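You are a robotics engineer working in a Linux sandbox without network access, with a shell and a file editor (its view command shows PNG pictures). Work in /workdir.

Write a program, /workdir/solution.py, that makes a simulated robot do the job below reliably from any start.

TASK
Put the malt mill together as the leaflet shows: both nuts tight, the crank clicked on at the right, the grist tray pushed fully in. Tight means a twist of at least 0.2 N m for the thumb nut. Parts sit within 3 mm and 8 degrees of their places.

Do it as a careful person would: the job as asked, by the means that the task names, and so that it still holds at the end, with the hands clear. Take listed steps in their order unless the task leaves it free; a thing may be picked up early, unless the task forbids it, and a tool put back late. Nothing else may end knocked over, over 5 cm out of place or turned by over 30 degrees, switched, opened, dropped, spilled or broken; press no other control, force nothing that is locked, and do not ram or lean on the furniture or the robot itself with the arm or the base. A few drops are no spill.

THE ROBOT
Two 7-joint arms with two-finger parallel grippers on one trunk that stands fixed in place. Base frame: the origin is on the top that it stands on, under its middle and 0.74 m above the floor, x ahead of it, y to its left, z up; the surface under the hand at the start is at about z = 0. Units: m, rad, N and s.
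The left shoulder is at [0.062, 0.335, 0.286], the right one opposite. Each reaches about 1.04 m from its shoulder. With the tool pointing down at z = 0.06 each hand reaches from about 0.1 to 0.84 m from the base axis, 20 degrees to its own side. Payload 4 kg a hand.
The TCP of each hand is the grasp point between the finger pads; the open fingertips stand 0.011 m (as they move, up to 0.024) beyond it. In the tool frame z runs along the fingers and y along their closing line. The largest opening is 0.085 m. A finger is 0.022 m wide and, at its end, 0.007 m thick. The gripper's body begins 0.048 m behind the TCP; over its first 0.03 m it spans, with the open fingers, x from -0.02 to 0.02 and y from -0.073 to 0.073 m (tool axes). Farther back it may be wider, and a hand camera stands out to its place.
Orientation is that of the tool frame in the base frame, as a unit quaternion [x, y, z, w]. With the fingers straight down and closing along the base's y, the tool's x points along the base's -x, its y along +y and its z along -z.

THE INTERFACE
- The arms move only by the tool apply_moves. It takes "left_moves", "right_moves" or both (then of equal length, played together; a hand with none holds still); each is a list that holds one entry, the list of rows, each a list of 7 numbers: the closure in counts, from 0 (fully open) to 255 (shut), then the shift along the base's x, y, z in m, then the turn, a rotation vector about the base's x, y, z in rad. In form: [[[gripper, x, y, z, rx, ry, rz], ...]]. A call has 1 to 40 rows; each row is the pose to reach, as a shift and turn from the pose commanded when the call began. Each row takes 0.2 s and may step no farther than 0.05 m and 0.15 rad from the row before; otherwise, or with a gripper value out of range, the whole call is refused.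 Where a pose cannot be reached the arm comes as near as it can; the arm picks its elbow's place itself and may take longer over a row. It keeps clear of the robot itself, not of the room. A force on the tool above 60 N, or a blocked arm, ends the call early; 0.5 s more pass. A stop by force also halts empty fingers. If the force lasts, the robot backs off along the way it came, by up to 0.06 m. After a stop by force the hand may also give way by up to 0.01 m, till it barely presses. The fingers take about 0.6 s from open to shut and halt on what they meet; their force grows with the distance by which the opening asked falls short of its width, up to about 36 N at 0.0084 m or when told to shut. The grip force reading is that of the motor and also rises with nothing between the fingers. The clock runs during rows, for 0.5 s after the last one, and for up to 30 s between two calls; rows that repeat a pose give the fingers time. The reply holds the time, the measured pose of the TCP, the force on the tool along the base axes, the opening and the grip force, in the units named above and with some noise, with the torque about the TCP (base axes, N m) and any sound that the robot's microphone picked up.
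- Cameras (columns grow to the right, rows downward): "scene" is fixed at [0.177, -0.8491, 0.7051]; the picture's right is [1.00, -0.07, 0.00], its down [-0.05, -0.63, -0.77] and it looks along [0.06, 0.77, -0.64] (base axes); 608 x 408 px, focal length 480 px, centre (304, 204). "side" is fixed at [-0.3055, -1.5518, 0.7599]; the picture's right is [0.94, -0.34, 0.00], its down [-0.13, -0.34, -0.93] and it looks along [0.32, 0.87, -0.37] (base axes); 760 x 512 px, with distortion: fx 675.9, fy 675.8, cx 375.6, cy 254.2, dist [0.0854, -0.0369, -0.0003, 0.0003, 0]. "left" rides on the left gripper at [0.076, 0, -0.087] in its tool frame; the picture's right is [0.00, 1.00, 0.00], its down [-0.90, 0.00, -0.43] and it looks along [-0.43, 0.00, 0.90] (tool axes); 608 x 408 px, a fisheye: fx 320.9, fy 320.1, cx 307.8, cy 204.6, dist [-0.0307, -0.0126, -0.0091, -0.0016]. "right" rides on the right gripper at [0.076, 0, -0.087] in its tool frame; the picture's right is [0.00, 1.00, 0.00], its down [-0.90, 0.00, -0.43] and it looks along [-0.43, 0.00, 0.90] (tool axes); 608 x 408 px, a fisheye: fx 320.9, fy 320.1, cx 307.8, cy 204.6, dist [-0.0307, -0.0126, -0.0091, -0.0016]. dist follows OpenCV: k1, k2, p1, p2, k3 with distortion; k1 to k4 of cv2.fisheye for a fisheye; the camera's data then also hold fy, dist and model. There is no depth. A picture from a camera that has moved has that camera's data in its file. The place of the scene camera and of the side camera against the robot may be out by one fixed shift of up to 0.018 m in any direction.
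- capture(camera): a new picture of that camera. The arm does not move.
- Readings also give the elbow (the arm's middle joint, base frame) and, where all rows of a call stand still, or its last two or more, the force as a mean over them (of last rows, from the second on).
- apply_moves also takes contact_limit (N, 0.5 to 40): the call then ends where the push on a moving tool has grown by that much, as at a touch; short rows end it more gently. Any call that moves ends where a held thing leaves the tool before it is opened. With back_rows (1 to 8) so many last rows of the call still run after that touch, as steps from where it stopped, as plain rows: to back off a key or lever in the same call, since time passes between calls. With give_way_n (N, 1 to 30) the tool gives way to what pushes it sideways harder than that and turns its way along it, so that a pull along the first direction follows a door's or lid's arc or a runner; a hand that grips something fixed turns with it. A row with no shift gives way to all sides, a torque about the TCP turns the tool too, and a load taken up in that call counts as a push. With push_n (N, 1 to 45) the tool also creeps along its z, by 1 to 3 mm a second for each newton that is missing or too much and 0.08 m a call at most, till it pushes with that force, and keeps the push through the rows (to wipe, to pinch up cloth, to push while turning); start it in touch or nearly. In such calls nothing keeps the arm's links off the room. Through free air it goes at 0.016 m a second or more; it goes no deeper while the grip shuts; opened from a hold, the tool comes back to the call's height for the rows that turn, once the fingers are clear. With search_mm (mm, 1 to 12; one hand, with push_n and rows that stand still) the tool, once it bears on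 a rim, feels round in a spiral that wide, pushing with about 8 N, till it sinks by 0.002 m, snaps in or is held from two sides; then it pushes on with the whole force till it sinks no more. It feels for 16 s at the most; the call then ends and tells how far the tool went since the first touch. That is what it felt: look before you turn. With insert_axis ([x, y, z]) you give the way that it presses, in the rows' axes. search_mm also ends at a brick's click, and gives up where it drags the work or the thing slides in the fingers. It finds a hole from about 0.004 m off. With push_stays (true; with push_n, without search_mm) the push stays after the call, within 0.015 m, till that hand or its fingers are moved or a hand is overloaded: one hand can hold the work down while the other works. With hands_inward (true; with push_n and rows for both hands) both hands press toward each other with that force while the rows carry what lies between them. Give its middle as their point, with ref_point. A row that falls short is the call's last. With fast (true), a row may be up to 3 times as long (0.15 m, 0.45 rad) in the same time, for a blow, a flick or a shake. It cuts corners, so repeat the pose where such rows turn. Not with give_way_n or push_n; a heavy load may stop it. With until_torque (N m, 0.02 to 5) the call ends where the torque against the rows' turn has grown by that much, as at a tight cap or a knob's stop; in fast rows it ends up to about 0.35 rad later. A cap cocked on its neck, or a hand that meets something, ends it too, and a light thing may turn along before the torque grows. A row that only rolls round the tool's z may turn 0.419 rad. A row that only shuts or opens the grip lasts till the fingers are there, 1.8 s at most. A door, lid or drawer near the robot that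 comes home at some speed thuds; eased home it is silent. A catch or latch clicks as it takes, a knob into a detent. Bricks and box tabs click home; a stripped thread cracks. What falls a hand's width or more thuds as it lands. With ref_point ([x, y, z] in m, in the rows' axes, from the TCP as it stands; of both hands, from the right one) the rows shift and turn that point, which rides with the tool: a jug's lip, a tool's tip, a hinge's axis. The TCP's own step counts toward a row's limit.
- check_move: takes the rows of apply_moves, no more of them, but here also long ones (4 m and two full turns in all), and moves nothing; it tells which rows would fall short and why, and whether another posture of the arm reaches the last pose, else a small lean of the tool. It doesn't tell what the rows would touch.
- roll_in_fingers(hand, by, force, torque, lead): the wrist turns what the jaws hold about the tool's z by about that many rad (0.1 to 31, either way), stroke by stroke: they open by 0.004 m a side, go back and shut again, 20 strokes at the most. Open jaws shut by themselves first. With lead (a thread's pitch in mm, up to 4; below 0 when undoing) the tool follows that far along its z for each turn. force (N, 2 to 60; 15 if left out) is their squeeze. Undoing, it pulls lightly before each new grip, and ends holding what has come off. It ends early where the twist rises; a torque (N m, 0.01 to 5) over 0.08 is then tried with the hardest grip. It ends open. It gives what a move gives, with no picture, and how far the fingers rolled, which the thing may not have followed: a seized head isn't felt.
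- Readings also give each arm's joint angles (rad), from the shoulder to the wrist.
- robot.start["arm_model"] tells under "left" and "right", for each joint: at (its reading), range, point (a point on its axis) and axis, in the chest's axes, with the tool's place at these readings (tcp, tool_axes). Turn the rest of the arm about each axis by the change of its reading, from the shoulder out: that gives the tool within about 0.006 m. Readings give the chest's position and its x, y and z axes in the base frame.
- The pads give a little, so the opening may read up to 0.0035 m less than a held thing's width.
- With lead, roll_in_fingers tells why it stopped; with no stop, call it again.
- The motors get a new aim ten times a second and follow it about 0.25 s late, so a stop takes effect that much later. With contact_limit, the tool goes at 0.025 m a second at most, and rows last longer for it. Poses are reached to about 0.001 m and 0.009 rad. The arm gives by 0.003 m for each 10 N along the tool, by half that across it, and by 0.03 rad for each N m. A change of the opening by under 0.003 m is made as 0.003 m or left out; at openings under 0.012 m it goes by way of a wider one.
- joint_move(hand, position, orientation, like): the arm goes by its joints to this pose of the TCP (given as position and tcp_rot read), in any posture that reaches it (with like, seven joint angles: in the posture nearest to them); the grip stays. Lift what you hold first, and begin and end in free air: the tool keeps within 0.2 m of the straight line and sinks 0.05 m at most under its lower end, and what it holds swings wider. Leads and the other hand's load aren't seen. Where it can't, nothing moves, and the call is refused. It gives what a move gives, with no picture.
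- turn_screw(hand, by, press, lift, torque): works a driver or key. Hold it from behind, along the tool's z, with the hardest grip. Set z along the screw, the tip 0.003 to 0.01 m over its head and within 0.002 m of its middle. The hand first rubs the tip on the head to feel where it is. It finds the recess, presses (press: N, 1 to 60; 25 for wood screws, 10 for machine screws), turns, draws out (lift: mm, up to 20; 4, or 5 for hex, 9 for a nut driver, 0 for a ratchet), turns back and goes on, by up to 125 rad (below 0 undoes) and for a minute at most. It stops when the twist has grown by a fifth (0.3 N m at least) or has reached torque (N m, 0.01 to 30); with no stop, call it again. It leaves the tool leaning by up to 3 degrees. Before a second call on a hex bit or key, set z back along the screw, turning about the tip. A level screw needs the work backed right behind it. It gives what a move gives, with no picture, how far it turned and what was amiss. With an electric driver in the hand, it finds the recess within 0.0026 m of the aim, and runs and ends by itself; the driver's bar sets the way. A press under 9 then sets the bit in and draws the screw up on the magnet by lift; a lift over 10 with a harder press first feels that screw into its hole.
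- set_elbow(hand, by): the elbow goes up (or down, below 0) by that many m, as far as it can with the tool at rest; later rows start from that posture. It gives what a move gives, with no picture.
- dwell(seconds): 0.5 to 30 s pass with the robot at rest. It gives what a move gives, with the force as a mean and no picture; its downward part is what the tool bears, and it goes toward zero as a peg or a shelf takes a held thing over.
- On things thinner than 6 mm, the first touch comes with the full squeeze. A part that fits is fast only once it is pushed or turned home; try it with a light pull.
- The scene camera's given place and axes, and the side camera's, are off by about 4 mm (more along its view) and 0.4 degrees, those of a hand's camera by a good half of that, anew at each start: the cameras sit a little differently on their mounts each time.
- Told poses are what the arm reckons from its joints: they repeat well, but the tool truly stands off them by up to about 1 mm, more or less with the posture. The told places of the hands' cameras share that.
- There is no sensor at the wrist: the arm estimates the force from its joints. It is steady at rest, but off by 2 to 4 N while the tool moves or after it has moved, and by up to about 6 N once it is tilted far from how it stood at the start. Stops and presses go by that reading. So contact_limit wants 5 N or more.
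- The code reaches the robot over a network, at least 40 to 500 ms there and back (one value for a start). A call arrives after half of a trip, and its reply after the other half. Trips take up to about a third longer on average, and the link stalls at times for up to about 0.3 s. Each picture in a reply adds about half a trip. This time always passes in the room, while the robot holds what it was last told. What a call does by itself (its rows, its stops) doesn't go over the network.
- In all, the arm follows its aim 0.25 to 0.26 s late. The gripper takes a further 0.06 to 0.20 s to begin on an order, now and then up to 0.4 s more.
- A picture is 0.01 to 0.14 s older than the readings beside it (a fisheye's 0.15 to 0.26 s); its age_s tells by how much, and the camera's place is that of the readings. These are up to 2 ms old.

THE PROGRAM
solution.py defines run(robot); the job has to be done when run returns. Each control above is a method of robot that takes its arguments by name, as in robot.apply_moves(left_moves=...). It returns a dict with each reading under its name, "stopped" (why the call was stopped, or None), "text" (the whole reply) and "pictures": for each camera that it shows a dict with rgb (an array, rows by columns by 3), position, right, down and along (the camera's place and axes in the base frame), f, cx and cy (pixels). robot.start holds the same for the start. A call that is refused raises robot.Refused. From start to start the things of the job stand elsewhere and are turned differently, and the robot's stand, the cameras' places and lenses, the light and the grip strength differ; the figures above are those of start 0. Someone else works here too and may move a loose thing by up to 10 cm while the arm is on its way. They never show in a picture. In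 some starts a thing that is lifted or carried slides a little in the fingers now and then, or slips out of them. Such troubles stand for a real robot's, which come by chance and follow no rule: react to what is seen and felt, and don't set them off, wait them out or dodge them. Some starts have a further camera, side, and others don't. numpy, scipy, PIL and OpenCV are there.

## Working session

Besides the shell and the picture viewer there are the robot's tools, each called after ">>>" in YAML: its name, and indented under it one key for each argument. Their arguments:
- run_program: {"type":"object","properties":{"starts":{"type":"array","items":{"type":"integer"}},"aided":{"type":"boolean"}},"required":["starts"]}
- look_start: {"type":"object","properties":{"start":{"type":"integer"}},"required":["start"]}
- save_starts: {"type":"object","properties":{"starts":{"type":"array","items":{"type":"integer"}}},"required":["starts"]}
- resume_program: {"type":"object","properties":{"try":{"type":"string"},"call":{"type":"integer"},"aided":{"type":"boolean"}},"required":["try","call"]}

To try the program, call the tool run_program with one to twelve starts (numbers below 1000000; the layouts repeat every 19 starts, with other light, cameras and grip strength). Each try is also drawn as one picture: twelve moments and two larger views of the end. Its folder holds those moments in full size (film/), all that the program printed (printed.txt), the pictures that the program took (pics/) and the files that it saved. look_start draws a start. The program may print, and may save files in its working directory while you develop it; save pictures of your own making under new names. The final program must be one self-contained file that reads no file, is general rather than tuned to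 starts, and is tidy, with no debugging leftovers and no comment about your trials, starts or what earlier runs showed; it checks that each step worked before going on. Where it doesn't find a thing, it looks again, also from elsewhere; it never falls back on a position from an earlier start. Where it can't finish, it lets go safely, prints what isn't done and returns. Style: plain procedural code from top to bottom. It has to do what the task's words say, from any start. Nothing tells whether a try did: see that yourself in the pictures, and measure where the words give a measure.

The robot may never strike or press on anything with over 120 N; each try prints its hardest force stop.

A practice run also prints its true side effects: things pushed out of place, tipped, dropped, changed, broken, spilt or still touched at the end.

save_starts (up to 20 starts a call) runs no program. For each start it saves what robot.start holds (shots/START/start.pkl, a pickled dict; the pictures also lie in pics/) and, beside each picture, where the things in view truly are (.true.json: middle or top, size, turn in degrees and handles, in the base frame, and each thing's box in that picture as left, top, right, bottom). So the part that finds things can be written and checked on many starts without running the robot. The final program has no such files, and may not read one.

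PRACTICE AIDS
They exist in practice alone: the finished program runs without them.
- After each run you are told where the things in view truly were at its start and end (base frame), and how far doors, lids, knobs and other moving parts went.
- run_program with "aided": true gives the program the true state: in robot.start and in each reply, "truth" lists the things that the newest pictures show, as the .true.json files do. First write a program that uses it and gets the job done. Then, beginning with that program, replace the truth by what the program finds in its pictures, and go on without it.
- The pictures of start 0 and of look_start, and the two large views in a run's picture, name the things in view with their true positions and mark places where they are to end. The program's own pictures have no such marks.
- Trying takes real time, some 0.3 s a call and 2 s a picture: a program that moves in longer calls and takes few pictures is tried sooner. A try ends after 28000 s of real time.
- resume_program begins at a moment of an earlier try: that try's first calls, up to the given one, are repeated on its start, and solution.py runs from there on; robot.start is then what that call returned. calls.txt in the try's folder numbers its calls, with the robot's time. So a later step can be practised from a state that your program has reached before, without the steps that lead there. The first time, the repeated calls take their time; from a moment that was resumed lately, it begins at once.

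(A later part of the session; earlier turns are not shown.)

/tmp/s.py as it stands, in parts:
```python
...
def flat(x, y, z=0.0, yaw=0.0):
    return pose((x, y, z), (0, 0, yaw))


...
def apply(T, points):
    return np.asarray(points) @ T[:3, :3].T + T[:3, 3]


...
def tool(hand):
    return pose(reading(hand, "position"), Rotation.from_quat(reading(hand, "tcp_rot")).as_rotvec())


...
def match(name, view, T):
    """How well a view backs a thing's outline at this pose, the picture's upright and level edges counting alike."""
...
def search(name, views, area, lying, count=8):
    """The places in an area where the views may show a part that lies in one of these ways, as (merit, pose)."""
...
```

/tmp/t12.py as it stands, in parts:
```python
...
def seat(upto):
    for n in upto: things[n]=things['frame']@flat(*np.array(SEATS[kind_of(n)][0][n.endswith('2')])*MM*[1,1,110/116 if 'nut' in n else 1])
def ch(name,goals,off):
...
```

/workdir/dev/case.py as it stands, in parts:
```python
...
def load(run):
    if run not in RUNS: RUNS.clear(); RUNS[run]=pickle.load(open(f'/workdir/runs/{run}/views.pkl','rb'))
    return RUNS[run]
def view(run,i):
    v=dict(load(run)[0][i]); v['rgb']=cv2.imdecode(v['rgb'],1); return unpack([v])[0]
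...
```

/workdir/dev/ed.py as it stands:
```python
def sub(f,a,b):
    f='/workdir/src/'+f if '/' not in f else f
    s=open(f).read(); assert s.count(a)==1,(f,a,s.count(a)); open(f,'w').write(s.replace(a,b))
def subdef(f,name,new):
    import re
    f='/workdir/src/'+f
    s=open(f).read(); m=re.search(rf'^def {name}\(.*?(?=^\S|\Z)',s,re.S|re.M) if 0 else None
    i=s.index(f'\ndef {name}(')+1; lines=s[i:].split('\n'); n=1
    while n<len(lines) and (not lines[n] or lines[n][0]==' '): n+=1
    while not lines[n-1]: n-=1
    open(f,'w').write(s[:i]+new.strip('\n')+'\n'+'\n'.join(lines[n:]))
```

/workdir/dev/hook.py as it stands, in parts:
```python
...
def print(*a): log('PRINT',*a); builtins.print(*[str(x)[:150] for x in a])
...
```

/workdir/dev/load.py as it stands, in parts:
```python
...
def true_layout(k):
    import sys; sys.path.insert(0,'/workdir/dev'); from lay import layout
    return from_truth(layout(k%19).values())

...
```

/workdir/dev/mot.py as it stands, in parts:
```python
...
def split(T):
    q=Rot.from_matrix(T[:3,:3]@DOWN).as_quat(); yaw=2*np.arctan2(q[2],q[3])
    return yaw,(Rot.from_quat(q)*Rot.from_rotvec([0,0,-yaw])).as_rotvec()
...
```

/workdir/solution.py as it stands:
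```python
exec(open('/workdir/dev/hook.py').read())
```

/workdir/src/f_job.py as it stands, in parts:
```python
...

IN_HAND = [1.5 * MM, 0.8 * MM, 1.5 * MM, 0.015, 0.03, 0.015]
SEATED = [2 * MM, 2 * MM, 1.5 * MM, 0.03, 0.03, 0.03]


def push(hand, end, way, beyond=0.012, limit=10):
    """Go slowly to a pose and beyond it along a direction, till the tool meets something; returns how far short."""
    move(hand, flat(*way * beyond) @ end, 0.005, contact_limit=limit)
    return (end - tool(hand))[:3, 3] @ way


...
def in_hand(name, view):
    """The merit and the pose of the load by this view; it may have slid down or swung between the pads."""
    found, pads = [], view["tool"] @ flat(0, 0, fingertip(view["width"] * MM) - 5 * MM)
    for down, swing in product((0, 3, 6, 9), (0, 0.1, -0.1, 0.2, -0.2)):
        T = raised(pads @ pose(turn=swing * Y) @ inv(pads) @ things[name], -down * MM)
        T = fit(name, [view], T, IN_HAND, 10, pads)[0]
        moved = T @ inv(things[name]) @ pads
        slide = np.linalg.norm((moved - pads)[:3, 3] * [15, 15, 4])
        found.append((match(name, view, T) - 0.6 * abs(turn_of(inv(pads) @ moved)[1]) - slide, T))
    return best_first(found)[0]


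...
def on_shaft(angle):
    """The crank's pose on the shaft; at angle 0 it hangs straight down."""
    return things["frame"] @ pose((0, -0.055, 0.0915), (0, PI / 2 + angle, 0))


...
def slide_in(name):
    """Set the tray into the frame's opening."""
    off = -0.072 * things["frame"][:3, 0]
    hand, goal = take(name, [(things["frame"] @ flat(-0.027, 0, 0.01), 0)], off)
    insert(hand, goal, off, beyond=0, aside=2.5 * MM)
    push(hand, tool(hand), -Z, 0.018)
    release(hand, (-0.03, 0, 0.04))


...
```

```bash
cd /workdir; cat > /tmp/t18.py <<'EOF'
import re,glob
import numpy as np
rows=[]
for f in sorted(glob.glob('runs/03[2-9]_start*/log.txt')+glob.glob('runs/046_start*/log.txt')):
    s=open(f).read(); m=re.search(r"'frame': '\(([-\d.]+),([-\d.]+)\)",s)
    if not m or 'slide_in' not in s: continue
    fx,fy=float(m[1]),float(m[2]); ty=min((-80,-30,20,70),key=lambda y:abs(y-fy))
    L=s[s.index('slide_in'):].split('\n'); cum=np.zeros(6); n=0
    for i,l in enumerate(L):
        if l.startswith('  pick'): cum=np.zeros(6); w=l.split()[-1]; n=0; hand=l.split()[3][0]
        m=re.match(r'    fit tray v\[(\d+)\] m([-\d.]+) d\((.*?)\) r\((.*?)\)',l)
        if m: cum+=np.array(eval(m[3])+eval(m[4])); fb=L[i+1].split()[3]
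        if m and L[i+2].startswith('    apply') and w=='w8':
            p=eval(re.search(r'p(\(.*?\))',L[i+2])[1]); q=re.search(r'q\[(.*?)\]',L[i+2])[1].split()
            if abs(p[1]-ty)<8 and p[2]<60:
                rows.append((fb=='b0.00','touch' in L[i+2],n,f[5:17],hand,round(p[0]-fx),round(p[1]-ty,1),round(fy-ty,1),cum.round(1).tolist())); n+=1
for r in sorted(rows): print(*r)
EOF
python3 /tmp/t18.py
```

```text
False False 0 032_start161 l -92 -0.1 0.2 [0.0, 0.0, -0.9, 0.0, -1.1, 0.0]
False False 0 036_start178 l -96 -0.6 -0.7 [1.2, 0.4, 0.1, -0.4, -0.8, -0.1]
False False 0 036_start180 l -92 -0.5 -0.2 [0.3, 0.3, 0.6, -0.3, 0.4, 0.1]
False False 0 046_start222 l -93 0.0 -0.4 [1.0, 0.6, 1.1, 0.3, 0.1, 0.1]
True False 0 032_start150 r -86 0.1 0.4 [-1.0, -1.2, 1.9, 0.4, -2.2, 0.2]
True False 0 032_start152 r -87 0.1 -0.3 [-2.0, 0.1, 1.4, 0.1, -0.7, 0.1]
True False 0 032_start153 l -86 -0.3 0.7 [-0.7, -0.2, 0.8, 0.4, -0.5, 0.2]
True False 0 032_start154 r -87 0.2 -0.3 [-1.0, -0.9, 1.8, -0.4, -2.0, 0.0]
True False 0 032_start155 r -86 -1.8 -0.4 [-1.3, 0.0, 0.6, 0.6, 0.0, 0.1]
True False 0 032_start156 r -86 0.2 -0.6 [-1.8, 0.6, 0.5, 0.6, -1.4, 0.1]
True False 0 032_start157 l -85 0.7 -0.3 [0.0, -0.7, 1.7, -0.2, -2.1, 0.3]
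True False 0 032_start158 r -87 0.3 -0.5 [-1.2, 1.1, 1.6, 0.1, -0.9, 0.2]
True False 0 032_start159 r -88 0.1 -0.5 [-0.8, -0.8, -1.2, -0.2, 0.4, 0.3]
True False 0 032_start160 r -88 -0.4 -0.4 [-3.2, 1.0, 2.5, 0.5, -1.5, -0.7]
True False 0 036_start174 r -87 0.7 0.4 [-1.2, 0.4, 1.7, 0.2, -0.6, 0.1]
True False 0 036_start176 l -87 -1.0 -0.9 [-1.7, -0.2, 2.5, 0.1, -4.4, 0.4]
True False 0 036_start177 r -88 0.8 0.4 [-3.5, -1.1, 2.2, -1.3, -1.5, -0.3]
True False 0 036_start179 r -85 -0.6 -0.1 [-0.2, -0.9, 0.7, -0.3, 1.2, 0.1]
True False 0 036_start181 r -84 -0.8 0.1 [-0.5, 0.3, 0.8, -0.1, 0.7, 0.2]
True False 0 036_start182 r -86 0.6 0.3 [-2.7, -0.1, 0.4, -0.6, -1.5, 0.1]
True False 0 036_start183 r -87 0.0 0.6 [-1.5, -1.4, 1.7, -0.3, -2.1, 0.0]
True False 0 036_start184 r -85 0.7 0.8 [-1.3, -0.3, 1.8, 0.3, -2.3, 0.1]
True False 0 039_start187 l -90 0.1 0.4 [-4.3, -0.4, 4.3, -0.5, -0.5, 0.0]
True False 0 039_start188 r -95 -0.9 -0.6 [-3.4, 0.2, 3.1, 1.4, 0.4, -0.7]
True False 0 039_start190 r -90 -1.2 0.1 [-1.2, 0.0, 1.2, 0.0, -0.4, 0.4]
True False 0 039_start192 r -90 1.3 0.0 [-2.2, -0.6, 2.6, -0.7, -0.9, -0.7]
True False 0 039_start193 r -87 0.1 0.7 [-1.3, -0.8, 0.1, -0.3, -2.5, -0.3]
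True False 0 039_start194 r -94 -0.7 -0.7 [-2.3, 0.1, 2.6, 0.1, -2.9, 0.0]
True False 0 039_start195 l -88 1.0 0.5 [-1.4, 0.6, 0.5, -0.3, -1.4, 0.0]
True False 0 039_start196 r -86 0.9 0.5 [-1.6, -0.1, 0.7, -0.4, 0.5, -0.3]
True False 0 046_start221 l -92 1.3 0.8 [-3.0, -0.3, 1.4, -0.7, -0.6, -0.4]
True False 0 046_start223 l -90 -0.1 -0.2 [-1.6, 0.2, 1.8, 0.3, -0.2, -0.1]
True False 0 046_start224 l -93 0.2 -1.4 [-3.2, -1.1, 2.6, -0.7, -0.5, -0.6]
True False 0 046_start225 l -92 0.6 0.5 [-2.2, -0.3, 1.9, -0.6, -0.5, -0.7]
True False 0 046_start229 r -92 0.1 -0.3 [-3.4, 0.8, 3.3, 0.8, -1.1, 0.0]
True False 0 046_start230 r -95 0.2 -0.4 [-3.9, -0.6, 3.2, -0.8, 0.3, 0.2]
True False 0 046_start231 r -92 -0.7 -0.6 [-2.0, -0.1, 3.5, 0.2, -0.6, -0.1]
True False 1 046_start226 r -95 -1.6 0.1 [-4.8, 0.8, 4.0, 0.6, -2.9, -0.2]
True False 2 039_start191 l -89 1.3 -0.5 [-2.5, -0.3, 0.4, -0.4, 0.8, -0.3]
True False 2 046_start232 r -92 0.6 -1.4 [-0.8, 1.2, 1.8, 0.4, -4.0, -0.9]
True True 0 032_start151 r -140 0.3 0.6 [-1.1, -0.7, 0.6, -0.4, -0.8, 0.4]
True True 0 036_start175 r -141 0.4 0.8 [-3.4, -0.6, 2.4, 0.1, -0.9, 0.5]
True True 0 036_start175 r -140 1.0 0.8 [-2.0, -0.6, 0.7, 0.1, -1.8, 0.5]
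True True 0 036_start175 r -140 1.4 0.8 [-2.3, -0.4, 1.3, 0.1, -1.3, 0.6]
True True 0 036_start185 l -140 0.4 -0.8 [-1.1, -1.1, 0.2, 0.0, -1.5, 0.0]
True True 0 039_start189 r -142 1.4 0.4 [-2.4, -1.3, 2.9, -1.3, -1.1, -0.6]
True True 0 039_start191 l -152 0.6 -0.5 [-2.3, -1.1, -0.2, -0.2, -0.4, -0.3]
True True 0 046_start226 r -147 0.6 0.1 [-2.2, 0.0, 0.2, 0.4, -1.3, 0.9]
True True 0 046_start227 r -146 -1.8 -1.0 [-1.9, 1.2, 1.6, 0.2, -1.0, -0.3]
True True 0 046_start228 r -143 -0.3 0.5 [-0.6, -0.9, 1.7, 0.0, -1.3, 0.6]
True True 0 046_start232 r -152 -1.0 -1.4 [-1.2, 0.9, 2.7, 0.3, -6.2, -0.1]
True True 1 036_start175 r -140 1.2 0.8 [-3.0, -0.7, 2.8, -0.1, -0.9, 0.7]
True True 1 036_start175 r -139 1.4 0.8 [-1.9, -0.6, 1.5, 0.2, -2.2, 0.5]
True True 1 039_start191 l -152 -2.2 -0.5 [-2.2, -0.6, -0.2, -0.5, -0.6, -0.3]
True True 1 046_start232 r -145 -4.3 -1.4 [0.5, 1.1, 1.1, 0.8, -4.2, -0.2]
True True 2 036_start175 r -140 1.2 0.8 [-2.6, -0.5, 3.1, -0.1, -1.4, 0.9]
True True 2 036_start175 r -139 1.4 0.8 [-1.8, -0.6, 1.5, 0.2, -2.7, 1.0]
```

```bash
cd /workdir; cat > /tmp/t19.py <<'EOF'
import os; os.environ['OMP_NUM_THREADS']='1'; os.environ['OPENBLAS_NUM_THREADS']='1'
exec(open('/workdir/dev/case.py').read().split("if __name__")[0]); cv2.setNumThreads(1)
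def one(f):
    global IN_HAND
    run=f.split('/')[-2]; Vs=load(run)[0]; out=[]
    for i,w in enumerate(Vs):
        if w['width']<12 and w['fits'] and w['fits'][0][0]=='tray' and Vs[i-1]['width']>80 and abs(w['things']['tray'][1,3]-w['things']['frame'][1,3])<0.01:
            v=view(run,i); things.clear(); things.update(v['things']); state['mount']=v['mount']; T0=things['tray']; r=[]
            for sp in ([0.8*MM,0.015,0.015],[0.8*MM,0.015,0.002],[0.8*MM,0.003,0.002],[0.2*MM,0.003,0.002]):
                IN_HAND=[1.5*MM,sp[0],1.5*MM,sp[1],0.03,sp[2]]
                m,T=in_hand('tray',v); d=(apply(T,(0.045,0,0))-apply(T0,(0.045,0,0)))/MM; r.append((m,d[1],d[2]))
            out.append((run,v['hand'],np.array(r)))
    return out
from multiprocessing import Pool
R=sum(Pool(2).map(one,sorted(glob.glob('/workdir/runs/03[269]_*/views.pkl')+glob.glob('/workdir/runs/046_*/views.pkl'))),[])
A=np.array([r[2] for r in R]); print(len(A),'merit',A[...,0].mean(0),A[...,0].min(0),'\nfar end y rms',np.sqrt((A[...,1]**2).mean(0)),'max',abs(A[...,1]).max(0),'\nz',A[...,2].mean(0),A[...,2].std(0))
for r in R:
    if r[0][-3:] in('151','175','185','189','191','226','227','228','232'): print(r[0],r[1],r[2][:,1].round(1),r[2][:,2].round(1))
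EOF
time python3 /tmp/t19.py
```

```text
48 merit [0.4391 0.4359 0.4309 0.4101] [0.3156 0.3017 0.3074 0.2505] 
far end y rms [0.9999 0.6154 0.6615 0.3654] max [1.9316 1.4328 1.3511 0.7221] 
z [ 0.2199  0.4602 -0.0434  0.4056] [1.9628 2.6516 1.4013 2.2751]
032_start151 right [-1.2 -0.6 -0.7 -0.5] [0.8 0.4 0.6 0.2]
036_start175 right [-1.9 -0.5 -0.7 -0.3] [-0.7  0.8  0.7  0.8]
036_start175 right [-1.9 -1.  -0.9 -0.2] [0.8 1.6 1.7 2.7]
036_start175 right [-1.8 -0.9 -0.8 -0.2] [0.5 1.2 1.1 2.2]
036_start185 left [-1.3 -1.  -1.1 -0.7] [1.2 1.6 1.2 5.4]
039_start189 right [ 0.4 -0.5 -1.  -0.3] [ 0.2 -0.2  0.1  0.2]
039_start191 left [-0.4 -0.8 -1.  -0.6] [ 0.5  0.2 -1.1  0.1]
046_start226 right [-1.9 -0.1  0.  -0. ] [2.7 2.6 2.3 2.6]
046_start227 right [1.6 1.1 1.2 0.4] [0.7 0.8 0.9 2.5]
046_start228 right [-1.9 -0.7 -1.  -0.3] [ 0.8 -0.   1.1 -0.7]
046_start232 right [0.8 0.6 0.9 0.5] [9.4 9.6 1.6 9.8]
real	0m34.182s
user	1m5.959s
sys	0m0.610s
```

```bash
cd /workdir; cat > /tmp/e3.py <<'EOF'
exec(open('/workdir/dev/ed.py').read())
sub('f_job.py','''IN_HAND = [1.5 * MM, 0.8 * MM, 1.5 * MM, 0.015, 0.03, 0.015]
''','''IN_HAND = [1.5 * MM, 0.8 * MM, 1.5 * MM, 0.015, 0.03, 0.015]
FLAT_IN_HAND = [1.5 * MM, 0.8 * MM, 1.5 * MM, 0.003, 0.03, 0.002]
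''')
sub('f_job.py','''T, IN_HAND, 10, pads)''','''T, FLAT_IN_HAND if name == "tray" else IN_HAND, 10, pads)''')
sub('f_job.py','''flat(-0.027, 0, 0.01), 0)]''','''flat(-0.027, 0, 0.013), 0)]''')
sub('f_job.py','''push(hand, tool(hand), -Z, 0.018)''','''push(hand, tool(hand), -Z, 0.021)''')
EOF
python3 /tmp/e3.py; awk 'length>120{print FILENAME": "FNR}' src/*.py
cat > /tmp/t20.py <<'EOF'
exec(open('/tmp/t12.py').read().split('for k in range')[0])
for k in range(19):
    things.clear(); things.update(true_layout(k)); things['pipework']=things['frame']
    state.update(busy='right',load=None,readings={'left_width':OPEN,'right_width':OPEN})
    seat(['roller','plate','cap 1','cap 2','nut 1','nut 2','hopper','guard']); things['crank']=on_shaft(0)
    print(k,*[ch('tray',[(things['frame']@flat(-0.027,0,z),0)],-0.072*X) for z in (0.01,0.013)],flush=True)
EOF
time python3 /tmp/t20.py | sed 's/np.float64//g'
```

```text
0 None None
1 ('r', 0.0, 'ref', 0, 'lean', 11, 'gap', (23.8), (30.0), (30.0)) ('r', 0.0, 'ref', 0, 'lean', 11, 'gap', (22.4), (30.0), (30.0))
2 None None
3 ('r', 0.0, 'ref', 0, 'lean', 11, 'gap', (23.8), (26.8), (26.8)) ('r', 0.0, 'ref', 0, 'lean', 11, 'gap', (22.4), (26.8), (26.8))
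4 ('r', 0.0, 'ref', 0, 'lean', 11, 'gap', (23.8), (30.0), (30.0)) ('r', 0.0, 'ref', 0, 'lean', 11, 'gap', (22.4), (30.0), (30.0))
5 ('r', 0.0, 'ref', 0, 'lean', 11, 'gap', (23.8), (26.3), (26.3)) ('r', 0.0, 'ref', 0, 'lean', 11, 'gap', (22.4), (26.3), (26.3))
6 ('r', 0.0, 'ref', 0, 'lean', 11, 'gap', (23.8), (26.9), (26.9)) ('r', 0.0, 'ref', 0, 'lean', 11, 'gap', (22.4), (26.9), (26.9))
7 ('l', 0.0, 'ref', 0, 'lean', 34, 'gap', (24.1), (30.0), (30.0)) ('l', 0.0, 'ref', 0, 'lean', 34, 'gap', (22.4), (30.0), (30.0))
8 None None
9 ('l', 0.0, 'ref', 1, 'lean', 23, 'gap', (5.4), (30.0), (30.0)) ('l', 0.0, 'ref', 2, 'lean', 34, 'gap', (22.4), (30.0), (30.0))
10 None None
11 ('r', 0.0, 'ref', 0, 'lean', 11, 'gap', (23.8), (30.0), (30.0)) ('r', 0.0, 'ref', 0, 'lean', 11, 'gap', (22.4), (30.0), (30.0))
12 ('r', 0.0, 'ref', 0, 'lean', 11, 'gap', (23.8), (29.7), (29.7)) ('r', 0.0, 'ref', 0, 'lean', 11, 'gap', (22.4), (29.7), (29.7))
13 ('l', 0.0, 'ref', 0, 'lean', 23, 'gap', (5.4), (30.0), (30.0)) ('l', 0.0, 'ref', 0, 'lean', 34, 'gap', (22.4), (30.0), (30.0))
14 ('l', 0.0, 'ref', 0, 'lean', 11, 'gap', (23.8), (30.0), (30.0)) ('l', 0.0, 'ref', 0, 'lean', 11, 'gap', (22.4), (30.0), (30.0))
15 ('l', 0.0, 'ref', 0, 'lean', 11, 'gap', (23.8), (30.0), (30.0)) ('l', 0.0, 'ref', 0, 'lean', 11, 'gap', (22.4), (30.0), (30.0))
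16 None None
17 ('r', 0.0, 'ref', 0, 'lean', 11, 'gap', (23.8), (30.0), (30.0)) ('r', 0.0, 'ref', 0, 'lean', 11, 'gap', (22.4), (30.0), (30.0))
18 None None
real	1m33.361s
user	1m32.853s
sys	0m0.129s
```

```bash
cd /workdir; cat src/*.py > solution.py; python3 -m py_compile solution.py && cp solution.py dev/solution_047.py; wc -l solution.py; awk 'length>120' solution.py; grep -n "open(\|exec(\|truth" solution.py
```

```text
1611 solution.py
```

>>> run_program:
  starts: [233,234,235,237,238,239,240,241,242,243,244,245]

```text
start 233: the program ran to its end; ended at 1306 s after 592 calls; force stops 0; side effects: none; picture: runs/047_start233/film.png
truly, at the start (base frame, m): fluted roller middle [0.446, -0.191, 0.023], turned 180.0 degrees; crush plate middle [0.265, -0.06, 0.032], turned -90.0 degrees; bearing cap middle [0.252, 0.063, 0.006], turned -64.0 degrees; bearing cap middle [0.309, 0.143, 0.006], turned 145.0 degrees; hopper middle [0.424, 0.394, 0.042], turned 118.0 degrees; finger guard middle [0.189, 0.316, 0.014], turned -46.0 degrees; grist tray middle [0.251, -0.206, 0.02], turned 106.0 degrees; thumb nut middle [0.303, 0.245, 0.007], turned 168.0 degrees; thumb nut middle [0.454, 0.174, 0.007], turned 70.0 degrees; crank middle [0.396, -0.046, 0.011], turned 8.0 degrees; leaflet middle [0.614, 0.127, 0.133], turned -90.0 degrees; drilled pipe middle [0.392, -0.394, 0.017], turned -90.0 degrees
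truly, at the end (base frame, m): fluted roller middle [0.397, 0.06, 0.092], turned 180.0 degrees; crush plate middle [0.418, 0.069, 0.096], turned 90.0 degrees; bearing cap middle [0.397, 0.03, 0.104], turned 90.0 degrees; bearing cap middle [0.397, 0.11, 0.104], turned 89.0 degrees; hopper middle [0.418, 0.07, 0.152], turned -90.0 degrees; finger guard middle [0.418, 0.071, 0.188], turned -90.0 degrees; grist tray middle [0.385, 0.07, 0.024], turned -90.0 degrees; thumb nut middle [0.376, 0.11, 0.117], turned 120.0 degrees; thumb nut middle [0.376, 0.03, 0.117], turned 150.0 degrees; crank middle [0.399, -0.017, 0.062], turned 0.0 degrees; stop end middle [0.27, -0.495, 0.019], turned -90.0 degrees; stop end middle [0.27, -0.445, 0.019], turned -90.0 degrees; drilled pipe middle [0.392, -0.494, 0.017], turned -90.0 degrees; four-way tee middle [0.431, -0.67, 0.022], turned -90.0 degrees; stop end middle [0.27, -0.395, 0.019], turned -90.0 degrees; drilled pipe middle [0.392, -0.444, 0.017], turned -90.0 degrees
nut 2: it slipped out of the fingers
nut 2: it slipped out of the fingers
The mill is put together.

start 234: the program ran to its end; ended at 810 s after 383 calls; force stops 0; side effects: none; picture: runs/047_start234/film.png
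truly, at the start (base frame, m): fluted roller middle [0.446, -0.241, 0.023], turned 180.0 degrees; crush plate middle [0.265, -0.11, 0.032], turned -90.0 degrees; bearing cap middle [0.391, -0.129, 0.006], turned -102.0 degrees; bearing cap middle [0.147, 0.088, 0.006], turned 159.0 degrees; hopper middle [0.41, 0.218, 0.042], turned -73.0 degrees; finger guard middle [0.408, 0.375, 0.014], turned -80.0 degrees; grist tray middle [0.359, -0.335, 0.02], turned -15.0 degrees; thumb nut middle [0.311, 0.152, 0.007], turned -134.0 degrees; thumb nut middle [0.302, 0.07, 0.007], turned 68.0 degrees; crank middle [0.241, -0.231, 0.011], turned 1.0 degrees; leaflet middle [0.626, -0.03, 0.133], turned -93.0 degrees; drilled pipe middle [0.392, -0.444, 0.017], turned -90.0 degrees; stop end middle [0.27, -0.445, 0.019], turned -90.0 degrees; drilled pipe middle [0.392, -0.494, 0.017], turned -90.0 degrees
truly, at the end (base frame, m): fluted roller middle [0.397, 0.01, 0.092], turned 180.0 degrees; crush plate middle [0.418, 0.02, 0.096], turned -90.0 degrees; bearing cap middle [0.397, 0.06, 0.104], turned -90.0 degrees; bearing cap middle [0.397, -0.02, 0.104], turned -90.0 degrees; hopper middle [0.418, 0.02, 0.152], turned -90.0 degrees; finger guard middle [0.419, 0.021, 0.188], turned -90.0 degrees; grist tray middle [0.385, 0.02, 0.024], turned -90.0 degrees; thumb nut middle [0.376, -0.02, 0.117], turned -176.0 degrees; thumb nut middle [0.376, 0.06, 0.117], turned 26.0 degrees; crank middle [0.398, -0.067, 0.062], turned 0.0 degrees; stop end middle [0.27, -0.545, 0.019], turned -90.0 degrees; stop end middle [0.27, -0.495, 0.019], turned -90.0 degrees; drilled pipe middle [0.392, -0.544, 0.017], turned -90.0 degrees; stop end middle [0.27, -0.445, 0.019], turned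 -90.0 degrees; drilled pipe middle [0.392, -0.494, 0.017], turned -90.0 degrees; drilled pipe middle [0.392, -0.444, 0.017], turned -90.0 degrees
The mill is put together.

start 235: the program ran to its end; ended at 960 s after 398 calls; force stops 0; side effects: none; picture: runs/047_start235/film.png
truly, at the start (base frame, m): fluted roller middle [0.396, -0.241, 0.023], turned 180.0 degrees; crush plate middle [0.215, -0.11, 0.032], turned -90.0 degrees; bearing cap middle [0.161, 0.303, 0.006], turned -96.0 degrees; bearing cap middle [0.271, 0.142, 0.006], turned -166.0 degrees; hopper middle [0.491, 0.362, 0.042], turned -39.0 degrees; finger guard middle [0.159, 0.027, 0.014], turned -111.0 degrees; grist tray middle [0.174, -0.34, 0.02], turned -175.0 degrees; thumb nut middle [0.415, 0.131, 0.007], turned 142.0 degrees; thumb nut middle [0.339, 0.145, 0.007], turned -142.0 degrees; crank middle [0.313, -0.105, 0.011], turned 36.0 degrees; leaflet middle [0.578, 0.016, 0.133], turned -89.0 degrees
truly, at the end (base frame, m): fluted roller middle [0.347, 0.01, 0.092], turned -180.0 degrees; crush plate middle [0.368, 0.02, 0.096], turned -90.0 degrees; bearing cap middle [0.347, -0.02, 0.104], turned -90.0 degrees; bearing cap middle [0.347, 0.061, 0.104], turned -90.0 degrees; hopper middle [0.368, 0.019, 0.152], turned 90.0 degrees; finger guard middle [0.368, 0.019, 0.188], turned -90.0 degrees; grist tray middle [0.335, 0.019, 0.024], turned -90.0 degrees; thumb nut middle [0.326, -0.02, 0.117], turned 94.0 degrees; thumb nut middle [0.326, 0.06, 0.117], turned 170.0 degrees; crank middle [0.347, -0.067, 0.062], turned 180.0 degrees; stop end middle [0.22, -0.545, 0.019], turned -90.0 degrees; drilled pipe middle [0.342, -0.544, 0.017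], turned -90.0 degrees; stop end middle [0.22, -0.495, 0.019], turned -90.0 degrees; drilled pipe middle [0.342, -0.494, 0.017], turned -90.0 degrees; stop end middle [0.22, -0.445, 0.019], turned -90.0 degrees; four-way tee middle [0.382, -0.72, 0.022], turned -90.0 degrees
The mill is put together.

start 237: the program ran to its end; ended at 1014 s after 449 calls; force stops 0; side effects: none; picture: runs/047_start237/film.png
truly, at the start (base frame, m): fluted roller middle [0.446, -0.291, 0.023], turned 180.0 degrees; crush plate middle [0.265, -0.16, 0.032], turned -90.0 degrees; bearing cap middle [0.235, -0.083, 0.006], turned 97.0 degrees; bearing cap middle [0.27, 0.027, 0.006], turned 140.0 degrees; hopper middle [0.535, 0.266, 0.042], turned 122.0 degrees; finger guard middle [0.302, 0.311, 0.014], turned -65.0 degrees; grist tray middle [0.179, -0.356, 0.02], turned 148.0 degrees; thumb nut middle [0.271, 0.14, 0.007], turned 53.0 degrees; thumb nut middle [0.364, 0.093, 0.007], turned 84.0 degrees; crank middle [0.339, -0.22, 0.011], turned -12.0 degrees; leaflet middle [0.608, -0.089, 0.133], turned -86.0 degrees; drilled pipe middle [0.392, -0.494, 0.017], turned -90.0 degrees; drilled pipe middle [0.392, -0.544, 0.017], turned -90.0 degrees; stop end middle [0.27, -0.495, 0.019], turned -90.0 degrees; drilled pipe middle [0.392, -0.594, 0.017], turned -90.0 degrees; stop end middle [0.27, -0.545, 0.019], turned -90.0 degrees
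truly, at the end (base frame, m): fluted roller middle [0.397, -0.04, 0.092], turned 180.0 degrees; crush plate middle [0.418, -0.03, 0.096], turned -90.0 degrees; bearing cap middle [0.397, 0.009, 0.104], turned 90.0 degrees; bearing cap middle [0.397, -0.07, 0.104], turned -90.0 degrees; hopper middle [0.418, -0.03, 0.152], turned 90.0 degrees; finger guard middle [0.418, -0.03, 0.188], turned -90.0 degrees; grist tray middle [0.385, -0.031, 0.024], turned -90.0 degrees; thumb nut middle [0.376, -0.07, 0.117], turned 4.0 degrees; thumb nut middle [0.376, 0.01, 0.117], turned 35.0 degrees; crank middle [0.396, -0.117, 0.062], turned 180.0 degrees; stop end middle [0.27, -0.595, 0.019], turned -90.0 degrees; stop end middle [0.27, -0.545, 0.019], turned -90.0 degrees; stop end middle [0.27, -0.495, 0.019], turned -90.0 degrees; drilled pipe middle [0.392, -0.594, 0.017], turned -90.0 degrees; drilled pipe middle [0.392, -0.544, 0.017], turned -90.0 degrees; drilled pipe middle [0.392, -0.494, 0.017], turned -90.0 degrees
hopper: the fingers did not close on it as they should
The mill is put together.

start 238: the program ran to its end; ended at 1149 s after 549 calls; force stops 0; side effects: none; picture: runs/047_start238/film.png
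truly, at the start (base frame, m): fluted roller middle [0.396, -0.341, 0.023], turned 180.0 degrees; crush plate middle [0.215, -0.21, 0.032], turned -90.0 degrees; bearing cap middle [0.234, 0.322, 0.006], turned -8.0 degrees; bearing cap middle [0.284, -0.031, 0.006], turned 163.0 degrees; hopper middle [0.362, 0.167, 0.042], turned -106.0 degrees; finger guard middle [0.187, 0.09, 0.014], turned -93.0 degrees; grist tray middle [0.525, -0.379, 0.02], turned 172.0 degrees; thumb nut middle [0.403, 0.023, 0.007], turned 149.0 degrees; thumb nut middle [0.207, -0.079, 0.007], turned -155.0 degrees; crank middle [0.286, -0.314, 0.011], turned -39.0 degrees; leaflet middle [0.563, -0.045, 0.133], turned -95.0 degrees; drilled pipe middle [0.342, -0.544, 0.017], turned -90.0 degrees; drilled pipe middle [0.342, -0.594, 0.017], turned -90.0 degrees
truly, at the end (base frame, m): fluted roller middle [0.347, -0.09, 0.092], turned 180.0 degrees; crush plate middle [0.368, -0.08, 0.096], turned -90.0 degrees; bearing cap middle [0.347, -0.12, 0.104], turned 90.0 degrees; bearing cap middle [0.347, -0.04, 0.104], turned 90.0 degrees; hopper middle [0.368, -0.081, 0.152], turned -91.0 degrees; finger guard middle [0.368, -0.081, 0.188], turned 89.0 degrees; grist tray middle [0.335, -0.079, 0.024], turned -91.0 degrees; thumb nut middle [0.326, -0.12, 0.117], turned 104.0 degrees; thumb nut middle [0.326, -0.04, 0.117], turned 161.0 degrees; crank middle [0.346, -0.167, 0.062], turned 180.0 degrees; stop end middle [0.22, -0.595, 0.019], turned -90.0 degrees; stop end middle [0.22, -0.645, 0.019], turned -90.0 degrees; stop end middle [0.22, -0.545, 0.019], turned -90.0 degrees; drilled pipe middle [0.342, -0.594, 0.017], turned -90.0 degrees; drilled pipe middle [0.342, -0.644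, 0.017], turned -90.0 degrees; drilled pipe middle [0.342, -0.544, 0.017], turned -90.0 degrees
roller: it slipped out of the fingers
crank: the right hand has no clear way
The mill is put together.

start 239: the program ran to its end; ended at 1012 s after 470 calls; force stops 0; side effects: none; picture: runs/047_start239/film.png
truly, at the start (base frame, m): fluted roller middle [0.446, -0.291, 0.023], turned 180.0 degrees; crush plate middle [0.265, -0.16, 0.032], turned -90.0 degrees; bearing cap middle [0.266, -0.073, 0.006], turned 22.0 degrees; bearing cap middle [0.269, 0.329, 0.006], turned 95.0 degrees; hopper middle [0.544, 0.323, 0.042], turned -121.0 degrees; finger guard middle [0.298, 0.159, 0.014], turned -79.0 degrees; grist tray middle [0.328, -0.327, 0.02], turned 90.0 degrees; thumb nut middle [0.145, 0.135, 0.007], turned -45.0 degrees; thumb nut middle [0.144, -0.012, 0.007], turned 174.0 degrees; crank middle [0.355, -0.144, 0.011], turned 20.0 degrees; leaflet middle [0.613, -0.055, 0.133], turned -91.0 degrees; drilled pipe middle [0.392, -0.494, 0.017], turned -90.0 degrees
truly, at the end (base frame, m): fluted roller middle [0.397, -0.04, 0.092], turned 180.0 degrees; crush plate middle [0.418, -0.03, 0.096], turned -90.0 degrees; bearing cap middle [0.397, 0.01, 0.104], turned 90.0 degrees; bearing cap middle [0.397, -0.07, 0.104], turned -90.0 degrees; hopper middle [0.418, -0.03, 0.152], turned 90.0 degrees; finger guard middle [0.418, -0.03, 0.188], turned -89.0 degrees; grist tray middle [0.385, -0.03, 0.024], turned -90.0 degrees; thumb nut middle [0.376, 0.01, 0.117], turned 58.0 degrees; thumb nut middle [0.376, -0.07, 0.117], turned 121.0 degrees; crank middle [0.397, -0.117, 0.062], turned 176.0 degrees; stop end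 middle [0.27, -0.595, 0.019], turned -90.0 degrees; stop end middle [0.27, -0.545, 0.019], turned -90.0 degrees; stop end middle [0.27, -0.495, 0.019], turned -90.0 degrees; drilled pipe middle [0.392, -0.594, 0.017], turned -90.0 degrees; drilled pipe middle [0.392, -0.544, 0.017], turned -90.0 degrees; drilled pipe middle [0.392, -0.494, 0.017], turned -90.0 degrees
nut 2: it slipped out of the fingers
hopper: it slipped out of the fingers
The mill is put together.

start 240: the program ran to its end; ended at 899 s after 409 calls; force stops 0; side effects: none; picture: runs/047_start240/film.png
truly, at the start (base frame, m): fluted roller middle [0.396, -0.241, 0.023], turned 180.0 degrees; crush plate middle [0.215, -0.11, 0.032], turned -90.0 degrees; bearing cap middle [0.084, 0.175, 0.006], turned -137.0 degrees; bearing cap middle [0.241, 0.038, 0.006], turned -96.0 degrees; hopper middle [0.443, 0.32, 0.042], turned 137.0 degrees; finger guard middle [0.284, 0.382, 0.014], turned -176.0 degrees; grist tray middle [0.301, -0.335, 0.02], turned 85.0 degrees; thumb nut middle [0.263, 0.225, 0.007], turned 105.0 degrees; thumb nut middle [0.394, 0.167, 0.007], turned -13.0 degrees; crank middle [0.224, -0.226, 0.011], turned -16.0 degrees; leaflet middle [0.557, -0.045, 0.133], turned -89.0 degrees
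truly, at the end (base frame, m): fluted roller middle [0.347, 0.01, 0.092], turned 180.0 degrees; crush plate middle [0.368, 0.02, 0.096], turned -90.0 degrees; bearing cap middle [0.347, -0.02, 0.104], turned -90.0 degrees; bearing cap middle [0.347, 0.06, 0.104], turned -90.0 degrees; hopper middle [0.369, 0.02, 0.152], turned 90.0 degrees; finger guard middle [0.369, 0.02, 0.188], turned 90.0 degrees; grist tray middle [0.335, 0.019, 0.024], turned -90.0 degrees; thumb nut middle [0.326, -0.02, 0.117], turned 58.0 degrees; thumb nut middle [0.326, 0.06, 0.117], turned -66.0 degrees; crank middle [0.349, -0.067, 0.062], turned 0.0 degrees; stop end middle [0.22, -0.545, 0.019], turned -90.0 degrees; drilled pipe middle [0.342, -0.544, 0.017], turned -90.0 degrees; stop end middle [0.22, -0.495, 0.019], turned -90.0 degrees; drilled pipe middle [0.342, -0.494, 0.017], turned -90.0 degrees; stop end middle [0.22, -0.445, 0.019], turned -90.0 degrees; drilled pipe middle [0.342, -0.444, 0.017], turned -90.0 degrees
The mill is put together.

start 241: the program ran to its end; ended at 981 s after 393 calls; force stops 0; side effects: none; picture: runs/047_start241/film.png
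truly, at the start (base frame, m): fluted roller middle [0.446, -0.291, 0.023], turned 180.0 degrees; crush plate middle [0.265, -0.16, 0.032], turned -90.0 degrees; bearing cap middle [0.293, 0.076, 0.006], turned 155.0 degrees; bearing cap middle [0.143, -0.015, 0.006], turned -150.0 degrees; hopper middle [0.433, 0.32, 0.042], turned 111.0 degrees; finger guard middle [0.165, 0.217, 0.014], turned 165.0 degrees; grist tray middle [0.321, -0.404, 0.02], turned -175.0 degrees; thumb nut middle [0.325, 0.166, 0.007], turned -10.0 degrees; thumb nut middle [0.43, 0.098, 0.007], turned 105.0 degrees; crank middle [0.233, -0.274, 0.011], turned 31.0 degrees; leaflet middle [0.622, 0.036, 0.133], turned -88.0 degrees; drilled pipe middle [0.392, -0.494, 0.017], turned -90.0 degrees; drilled pipe middle [0.392, -0.544, 0.017], turned -90.0 degrees; stop end middle [0.27, -0.495, 0.019], turned -90.0 degrees
truly, at the end (base frame, m): fluted roller middle [0.397, -0.04, 0.092], turned 180.0 degrees; crush plate middle [0.418, -0.031, 0.096], turned -90.0 degrees; bearing cap middle [0.397, 0.01, 0.104], turned -90.0 degrees; bearing cap middle [0.397, -0.07, 0.104], turned 90.0 degrees; hopper middle [0.418, -0.03, 0.152], turned -90.0 degrees; finger guard middle [0.418, -0.03, 0.188], turned 90.0 degrees; grist tray middle [0.385, -0.03, 0.024], turned -90.0 degrees; thumb nut middle [0.376, -0.07, 0.117], turned -57.0 degrees; thumb nut middle [0.376, 0.01, 0.117], turned 60.0 degrees; crank middle [0.397, -0.117, 0.062], turned 0.0 degrees; stop end middle [0.27, -0.595, 0.019], turned -90.0 degrees; stop end middle [0.27, -0.545, 0.019], turned -90.0 degrees; stop end middle [0.27, -0.495, 0.019], turned -90.0 degrees; drilled pipe middle [0.392, -0.594, 0.017],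 turned -90.0 degrees; drilled pipe middle [0.392, -0.544, 0.017], turned -90.0 degrees; drilled pipe middle [0.392, -0.494, 0.017], turned -90.0 degrees
The mill is put together.

start 242: the program ran to its end; ended at 1103 s after 532 calls; force stops 0; side effects: none; picture: runs/047_start242/film.png
truly, at the start (base frame, m): fluted roller middle [0.446, -0.191, 0.023], turned 180.0 degrees; crush plate middle [0.265, -0.06, 0.032], turned -90.0 degrees; bearing cap middle [0.275, 0.093, 0.006], turned 23.0 degrees; bearing cap middle [0.443, -0.067, 0.006], turned -149.0 degrees; hopper middle [0.544, 0.43, 0.042], turned 8.0 degrees; finger guard middle [0.118, 0.158, 0.014], turned -162.0 degrees; grist tray middle [0.247, -0.301, 0.02], turned 147.0 degrees; thumb nut middle [0.321, 0.282, 0.007], turned 83.0 degrees; thumb nut middle [0.347, 0.209, 0.007], turned -58.0 degrees; crank middle [0.324, -0.162, 0.011], turned 17.0 degrees; leaflet middle [0.626, 0.052, 0.133], turned -92.0 degrees; drilled pipe middle [0.392, -0.394, 0.017], turned -90.0 degrees; stop end middle [0.27, -0.395, 0.019], turned -90.0 degrees; drilled pipe middle [0.392, -0.444, 0.017], turned -90.0 degrees
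truly, at the end (base frame, m): fluted roller middle [0.397, 0.06, 0.092], turned -180.0 degrees; crush plate middle [0.418, 0.07, 0.096], turned 90.0 degrees; bearing cap middle [0.397, 0.11, 0.104], turned 90.0 degrees; bearing cap middle [0.397, 0.03, 0.104], turned -90.0 degrees; hopper middle [0.418, 0.071, 0.152], turned -91.0 degrees; finger guard middle [0.418, 0.07, 0.188], turned 90.0 degrees; grist tray middle [0.385, 0.069, 0.024], turned -90.0 degrees; thumb nut middle [0.376, 0.03, 0.117], turned 34.0 degrees; thumb nut middle [0.376, 0.11, 0.117], turned -102.0 degrees; crank middle [0.398, -0.017, 0.062], turned 0.0 degrees; stop end middle [0.27, -0.495, 0.019], turned -90.0 degrees; stop end middle [0.27, -0.445, 0.019], turned -90.0 degrees; drilled pipe middle [0.392, -0.494, 0.017], turned -90.0 degrees; four-way tee middle [0.432, -0.67, 0.022], turned -90.0 degrees; stop end middle [0.27, -0.395, 0.019], turned -90.0 degrees; drilled pipe middle [0.392, -0.444, 0.017], turned -90.0 degrees
cap 2: it slipped out of the fingers
cap 2: it slipped out of the fingers
guard: it slipped out of the fingers
The mill is put together.

start 243: the program ran to its end; ended at 958 s after 373 calls; force stops 0; side effects: none; picture: runs/047_start243/film.png
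truly, at the start (base frame, m): fluted roller middle [0.446, -0.191, 0.023], turned 180.0 degrees; crush plate middle [0.265, -0.06, 0.032], turned -90.0 degrees; bearing cap middle [0.288, 0.092, 0.006], turned 1.0 degrees; bearing cap middle [0.346, 0.184, 0.006], turned 110.0 degrees; hopper middle [0.488, 0.426, 0.042], turned 31.0 degrees; finger guard middle [0.313, 0.342, 0.014], turned 20.0 degrees; grist tray middle [0.267, -0.223, 0.02], turned -131.0 degrees; thumb nut middle [0.173, 0.253, 0.007], turned 86.0 degrees; thumb nut middle [0.123, 0.141, 0.007], turned 27.0 degrees; crank middle [0.36, -0.11, 0.011], turned 4.0 degrees; leaflet middle [0.587, 0.105, 0.133], turned -94.0 degrees
truly, at the end (base frame, m): fluted roller middle [0.397, 0.06, 0.092], turned -180.0 degrees; crush plate middle [0.418, 0.07, 0.096], turned 90.0 degrees; bearing cap middle [0.397, 0.11, 0.104], turned -90.0 degrees; bearing cap middle [0.397, 0.03, 0.104], turned -90.0 degrees; hopper middle [0.419, 0.07, 0.152], turned 90.0 degrees; finger guard middle [0.418, 0.069, 0.188], turned -90.0 degrees; grist tray middle [0.385, 0.07, 0.024], turned -90.0 degrees; thumb nut middle [0.376, 0.03, 0.117], turned 39.0 degrees; thumb nut middle [0.376, 0.11, 0.117], turned -20.0 degrees; crank middle [0.398, -0.017, 0.062], turned 0.0 degrees; stop end middle [0.27, -0.495, 0.019], turned -90.0 degrees; stop end middle [0.27, -0.445, 0.019], turned -90.0 degrees; drilled pipe middle [0.392, -0.494, 0.017], turned -90.0 degrees; four-way tee middle [0.432, -0.67, 0.022], turned -90.0 degrees; stop end middle [0.27, -0.395, 0.019], turned -90.0 degrees; drilled pipe middle [0.392, -0.444, 0.017], turned -90.0 degrees
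The mill is put together.

start 244: the program ran to its end; ended at 931 s after 388 calls; force stops 0; side effects: none; picture: runs/047_start244/film.png
truly, at the start (base frame, m): fluted roller middle [0.446, -0.291, 0.023], turned 180.0 degrees; crush plate middle [0.265, -0.16, 0.032], turned -90.0 degrees; bearing cap middle [0.484, 0.178, 0.006], turned 84.0 degrees; bearing cap middle [0.231, -0.085, 0.006], turned 4.0 degrees; hopper middle [0.339, 0.288, 0.042], turned -4.0 degrees; finger guard middle [0.203, 0.104, 0.014], turned -7.0 degrees; grist tray middle [0.203, -0.382, 0.02], turned -85.0 degrees; thumb nut middle [0.277, 0.022, 0.007], turned -57.0 degrees; thumb nut middle [0.302, -0.037, 0.007], turned 0.0 degrees; crank middle [0.297, -0.273, 0.011], turned 5.0 degrees; leaflet middle [0.591, -0.118, 0.133], turned -87.0 degrees; drilled pipe middle [0.392, -0.494, 0.017], turned -90.0 degrees; stop end middle [0.27, -0.495, 0.019], turned -90.0 degrees; drilled pipe middle [0.392, -0.544, 0.017], turned -90.0 degrees
truly, at the end (base frame, m): fluted roller middle [0.397, -0.04, 0.092], turned 180.0 degrees; crush plate middle [0.418, -0.03, 0.096], turned -90.0 degrees; bearing cap middle [0.397, -0.07, 0.104], turned 90.0 degrees; bearing cap middle [0.397, 0.01, 0.104], turned 90.0 degrees; hopper middle [0.418, -0.03, 0.152], turned -90.0 degrees; finger guard middle [0.418, -0.029, 0.188], turned 90.0 degrees; grist tray middle [0.385, -0.031, 0.024], turned -90.0 degrees; thumb nut middle [0.376, 0.01, 0.117], turned 116.0 degrees; thumb nut middle [0.376, -0.07, 0.117], turned 172.0 degrees; crank middle [0.398, -0.117, 0.062], turned 0.0 degrees; stop end middle [0.27, -0.595, 0.019], turned -90.0 degrees; stop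 end middle [0.27, -0.545, 0.019], turned -90.0 degrees; stop end middle [0.27, -0.495, 0.019], turned -90.0 degrees; drilled pipe middle [0.392, -0.594, 0.017], turned -90.0 degrees; drilled pipe middle [0.392, -0.544, 0.017], turned -90.0 degrees; drilled pipe middle [0.392, -0.494, 0.017], turned -90.0 degrees
The mill is put together.

start 245: the program ran to its end; ended at 926 s after 399 calls; force stops 0; side effects: none; picture: runs/047_start245/film.png
truly, at the start (base frame, m): fluted roller middle [0.446, -0.291, 0.023], turned 180.0 degrees; crush plate middle [0.265, -0.16, 0.032], turned -90.0 degrees; bearing cap middle [0.258, 0.04, 0.006], turned -18.0 degrees; bearing cap middle [0.412, -0.168, 0.006], turned -8.0 degrees; hopper middle [0.515, 0.263, 0.042], turned 129.0 degrees; finger guard middle [0.178, 0.164, 0.014], turned 160.0 degrees; grist tray middle [0.273, -0.396, 0.02], turned 127.0 degrees; thumb nut middle [0.224, -0.025, 0.007], turned -38.0 degrees; thumb nut middle [0.357, 0.074, 0.007], turned 9.0 degrees; crank middle [0.182, -0.23, 0.011], turned 34.0 degrees; leaflet middle [0.612, -0.043, 0.133], turned -90.0 degrees; drilled pipe middle [0.392, -0.494, 0.017], turned -90.0 degrees; drilled pipe middle [0.392, -0.544, 0.017], turned -90.0 degrees
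truly, at the end (base frame, m): fluted roller middle [0.397, -0.04, 0.092], turned 180.0 degrees; crush plate middle [0.418, -0.031, 0.096], turned -90.0 degrees; bearing cap middle [0.397, -0.071, 0.104], turned 90.0 degrees; bearing cap middle [0.397, 0.01, 0.104], turned 90.0 degrees; hopper middle [0.418, -0.03, 0.152], turned -90.0 degrees; finger guard middle [0.418, -0.03, 0.188], turned 90.0 degrees; grist tray middle [0.385, -0.03, 0.024], turned -90.0 degrees; thumb nut middle [0.376, -0.07, 0.117], turned -82.0 degrees; thumb nut middle [0.376, 0.01, 0.117], turned -35.0 degrees; crank middle [0.396, -0.117, 0.062], turned 180.0 degrees; stop end middle [0.27, -0.595, 0.019], turned -90.0 degrees; stop end middle [0.27, -0.545, 0.019], turned -90.0 degrees; stop end middle [0.27, -0.495, 0.019], turned -90.0 degrees; drilled pipe middle [0.392, -0.594, 0.017], turned -90.0 degrees; drilled pipe middle [0.392, -0.544, 0.017], turned -90.0 degrees; drilled pipe middle [0.392, -0.494, 0.017], turned -90.0 degrees
The mill is put together.
```

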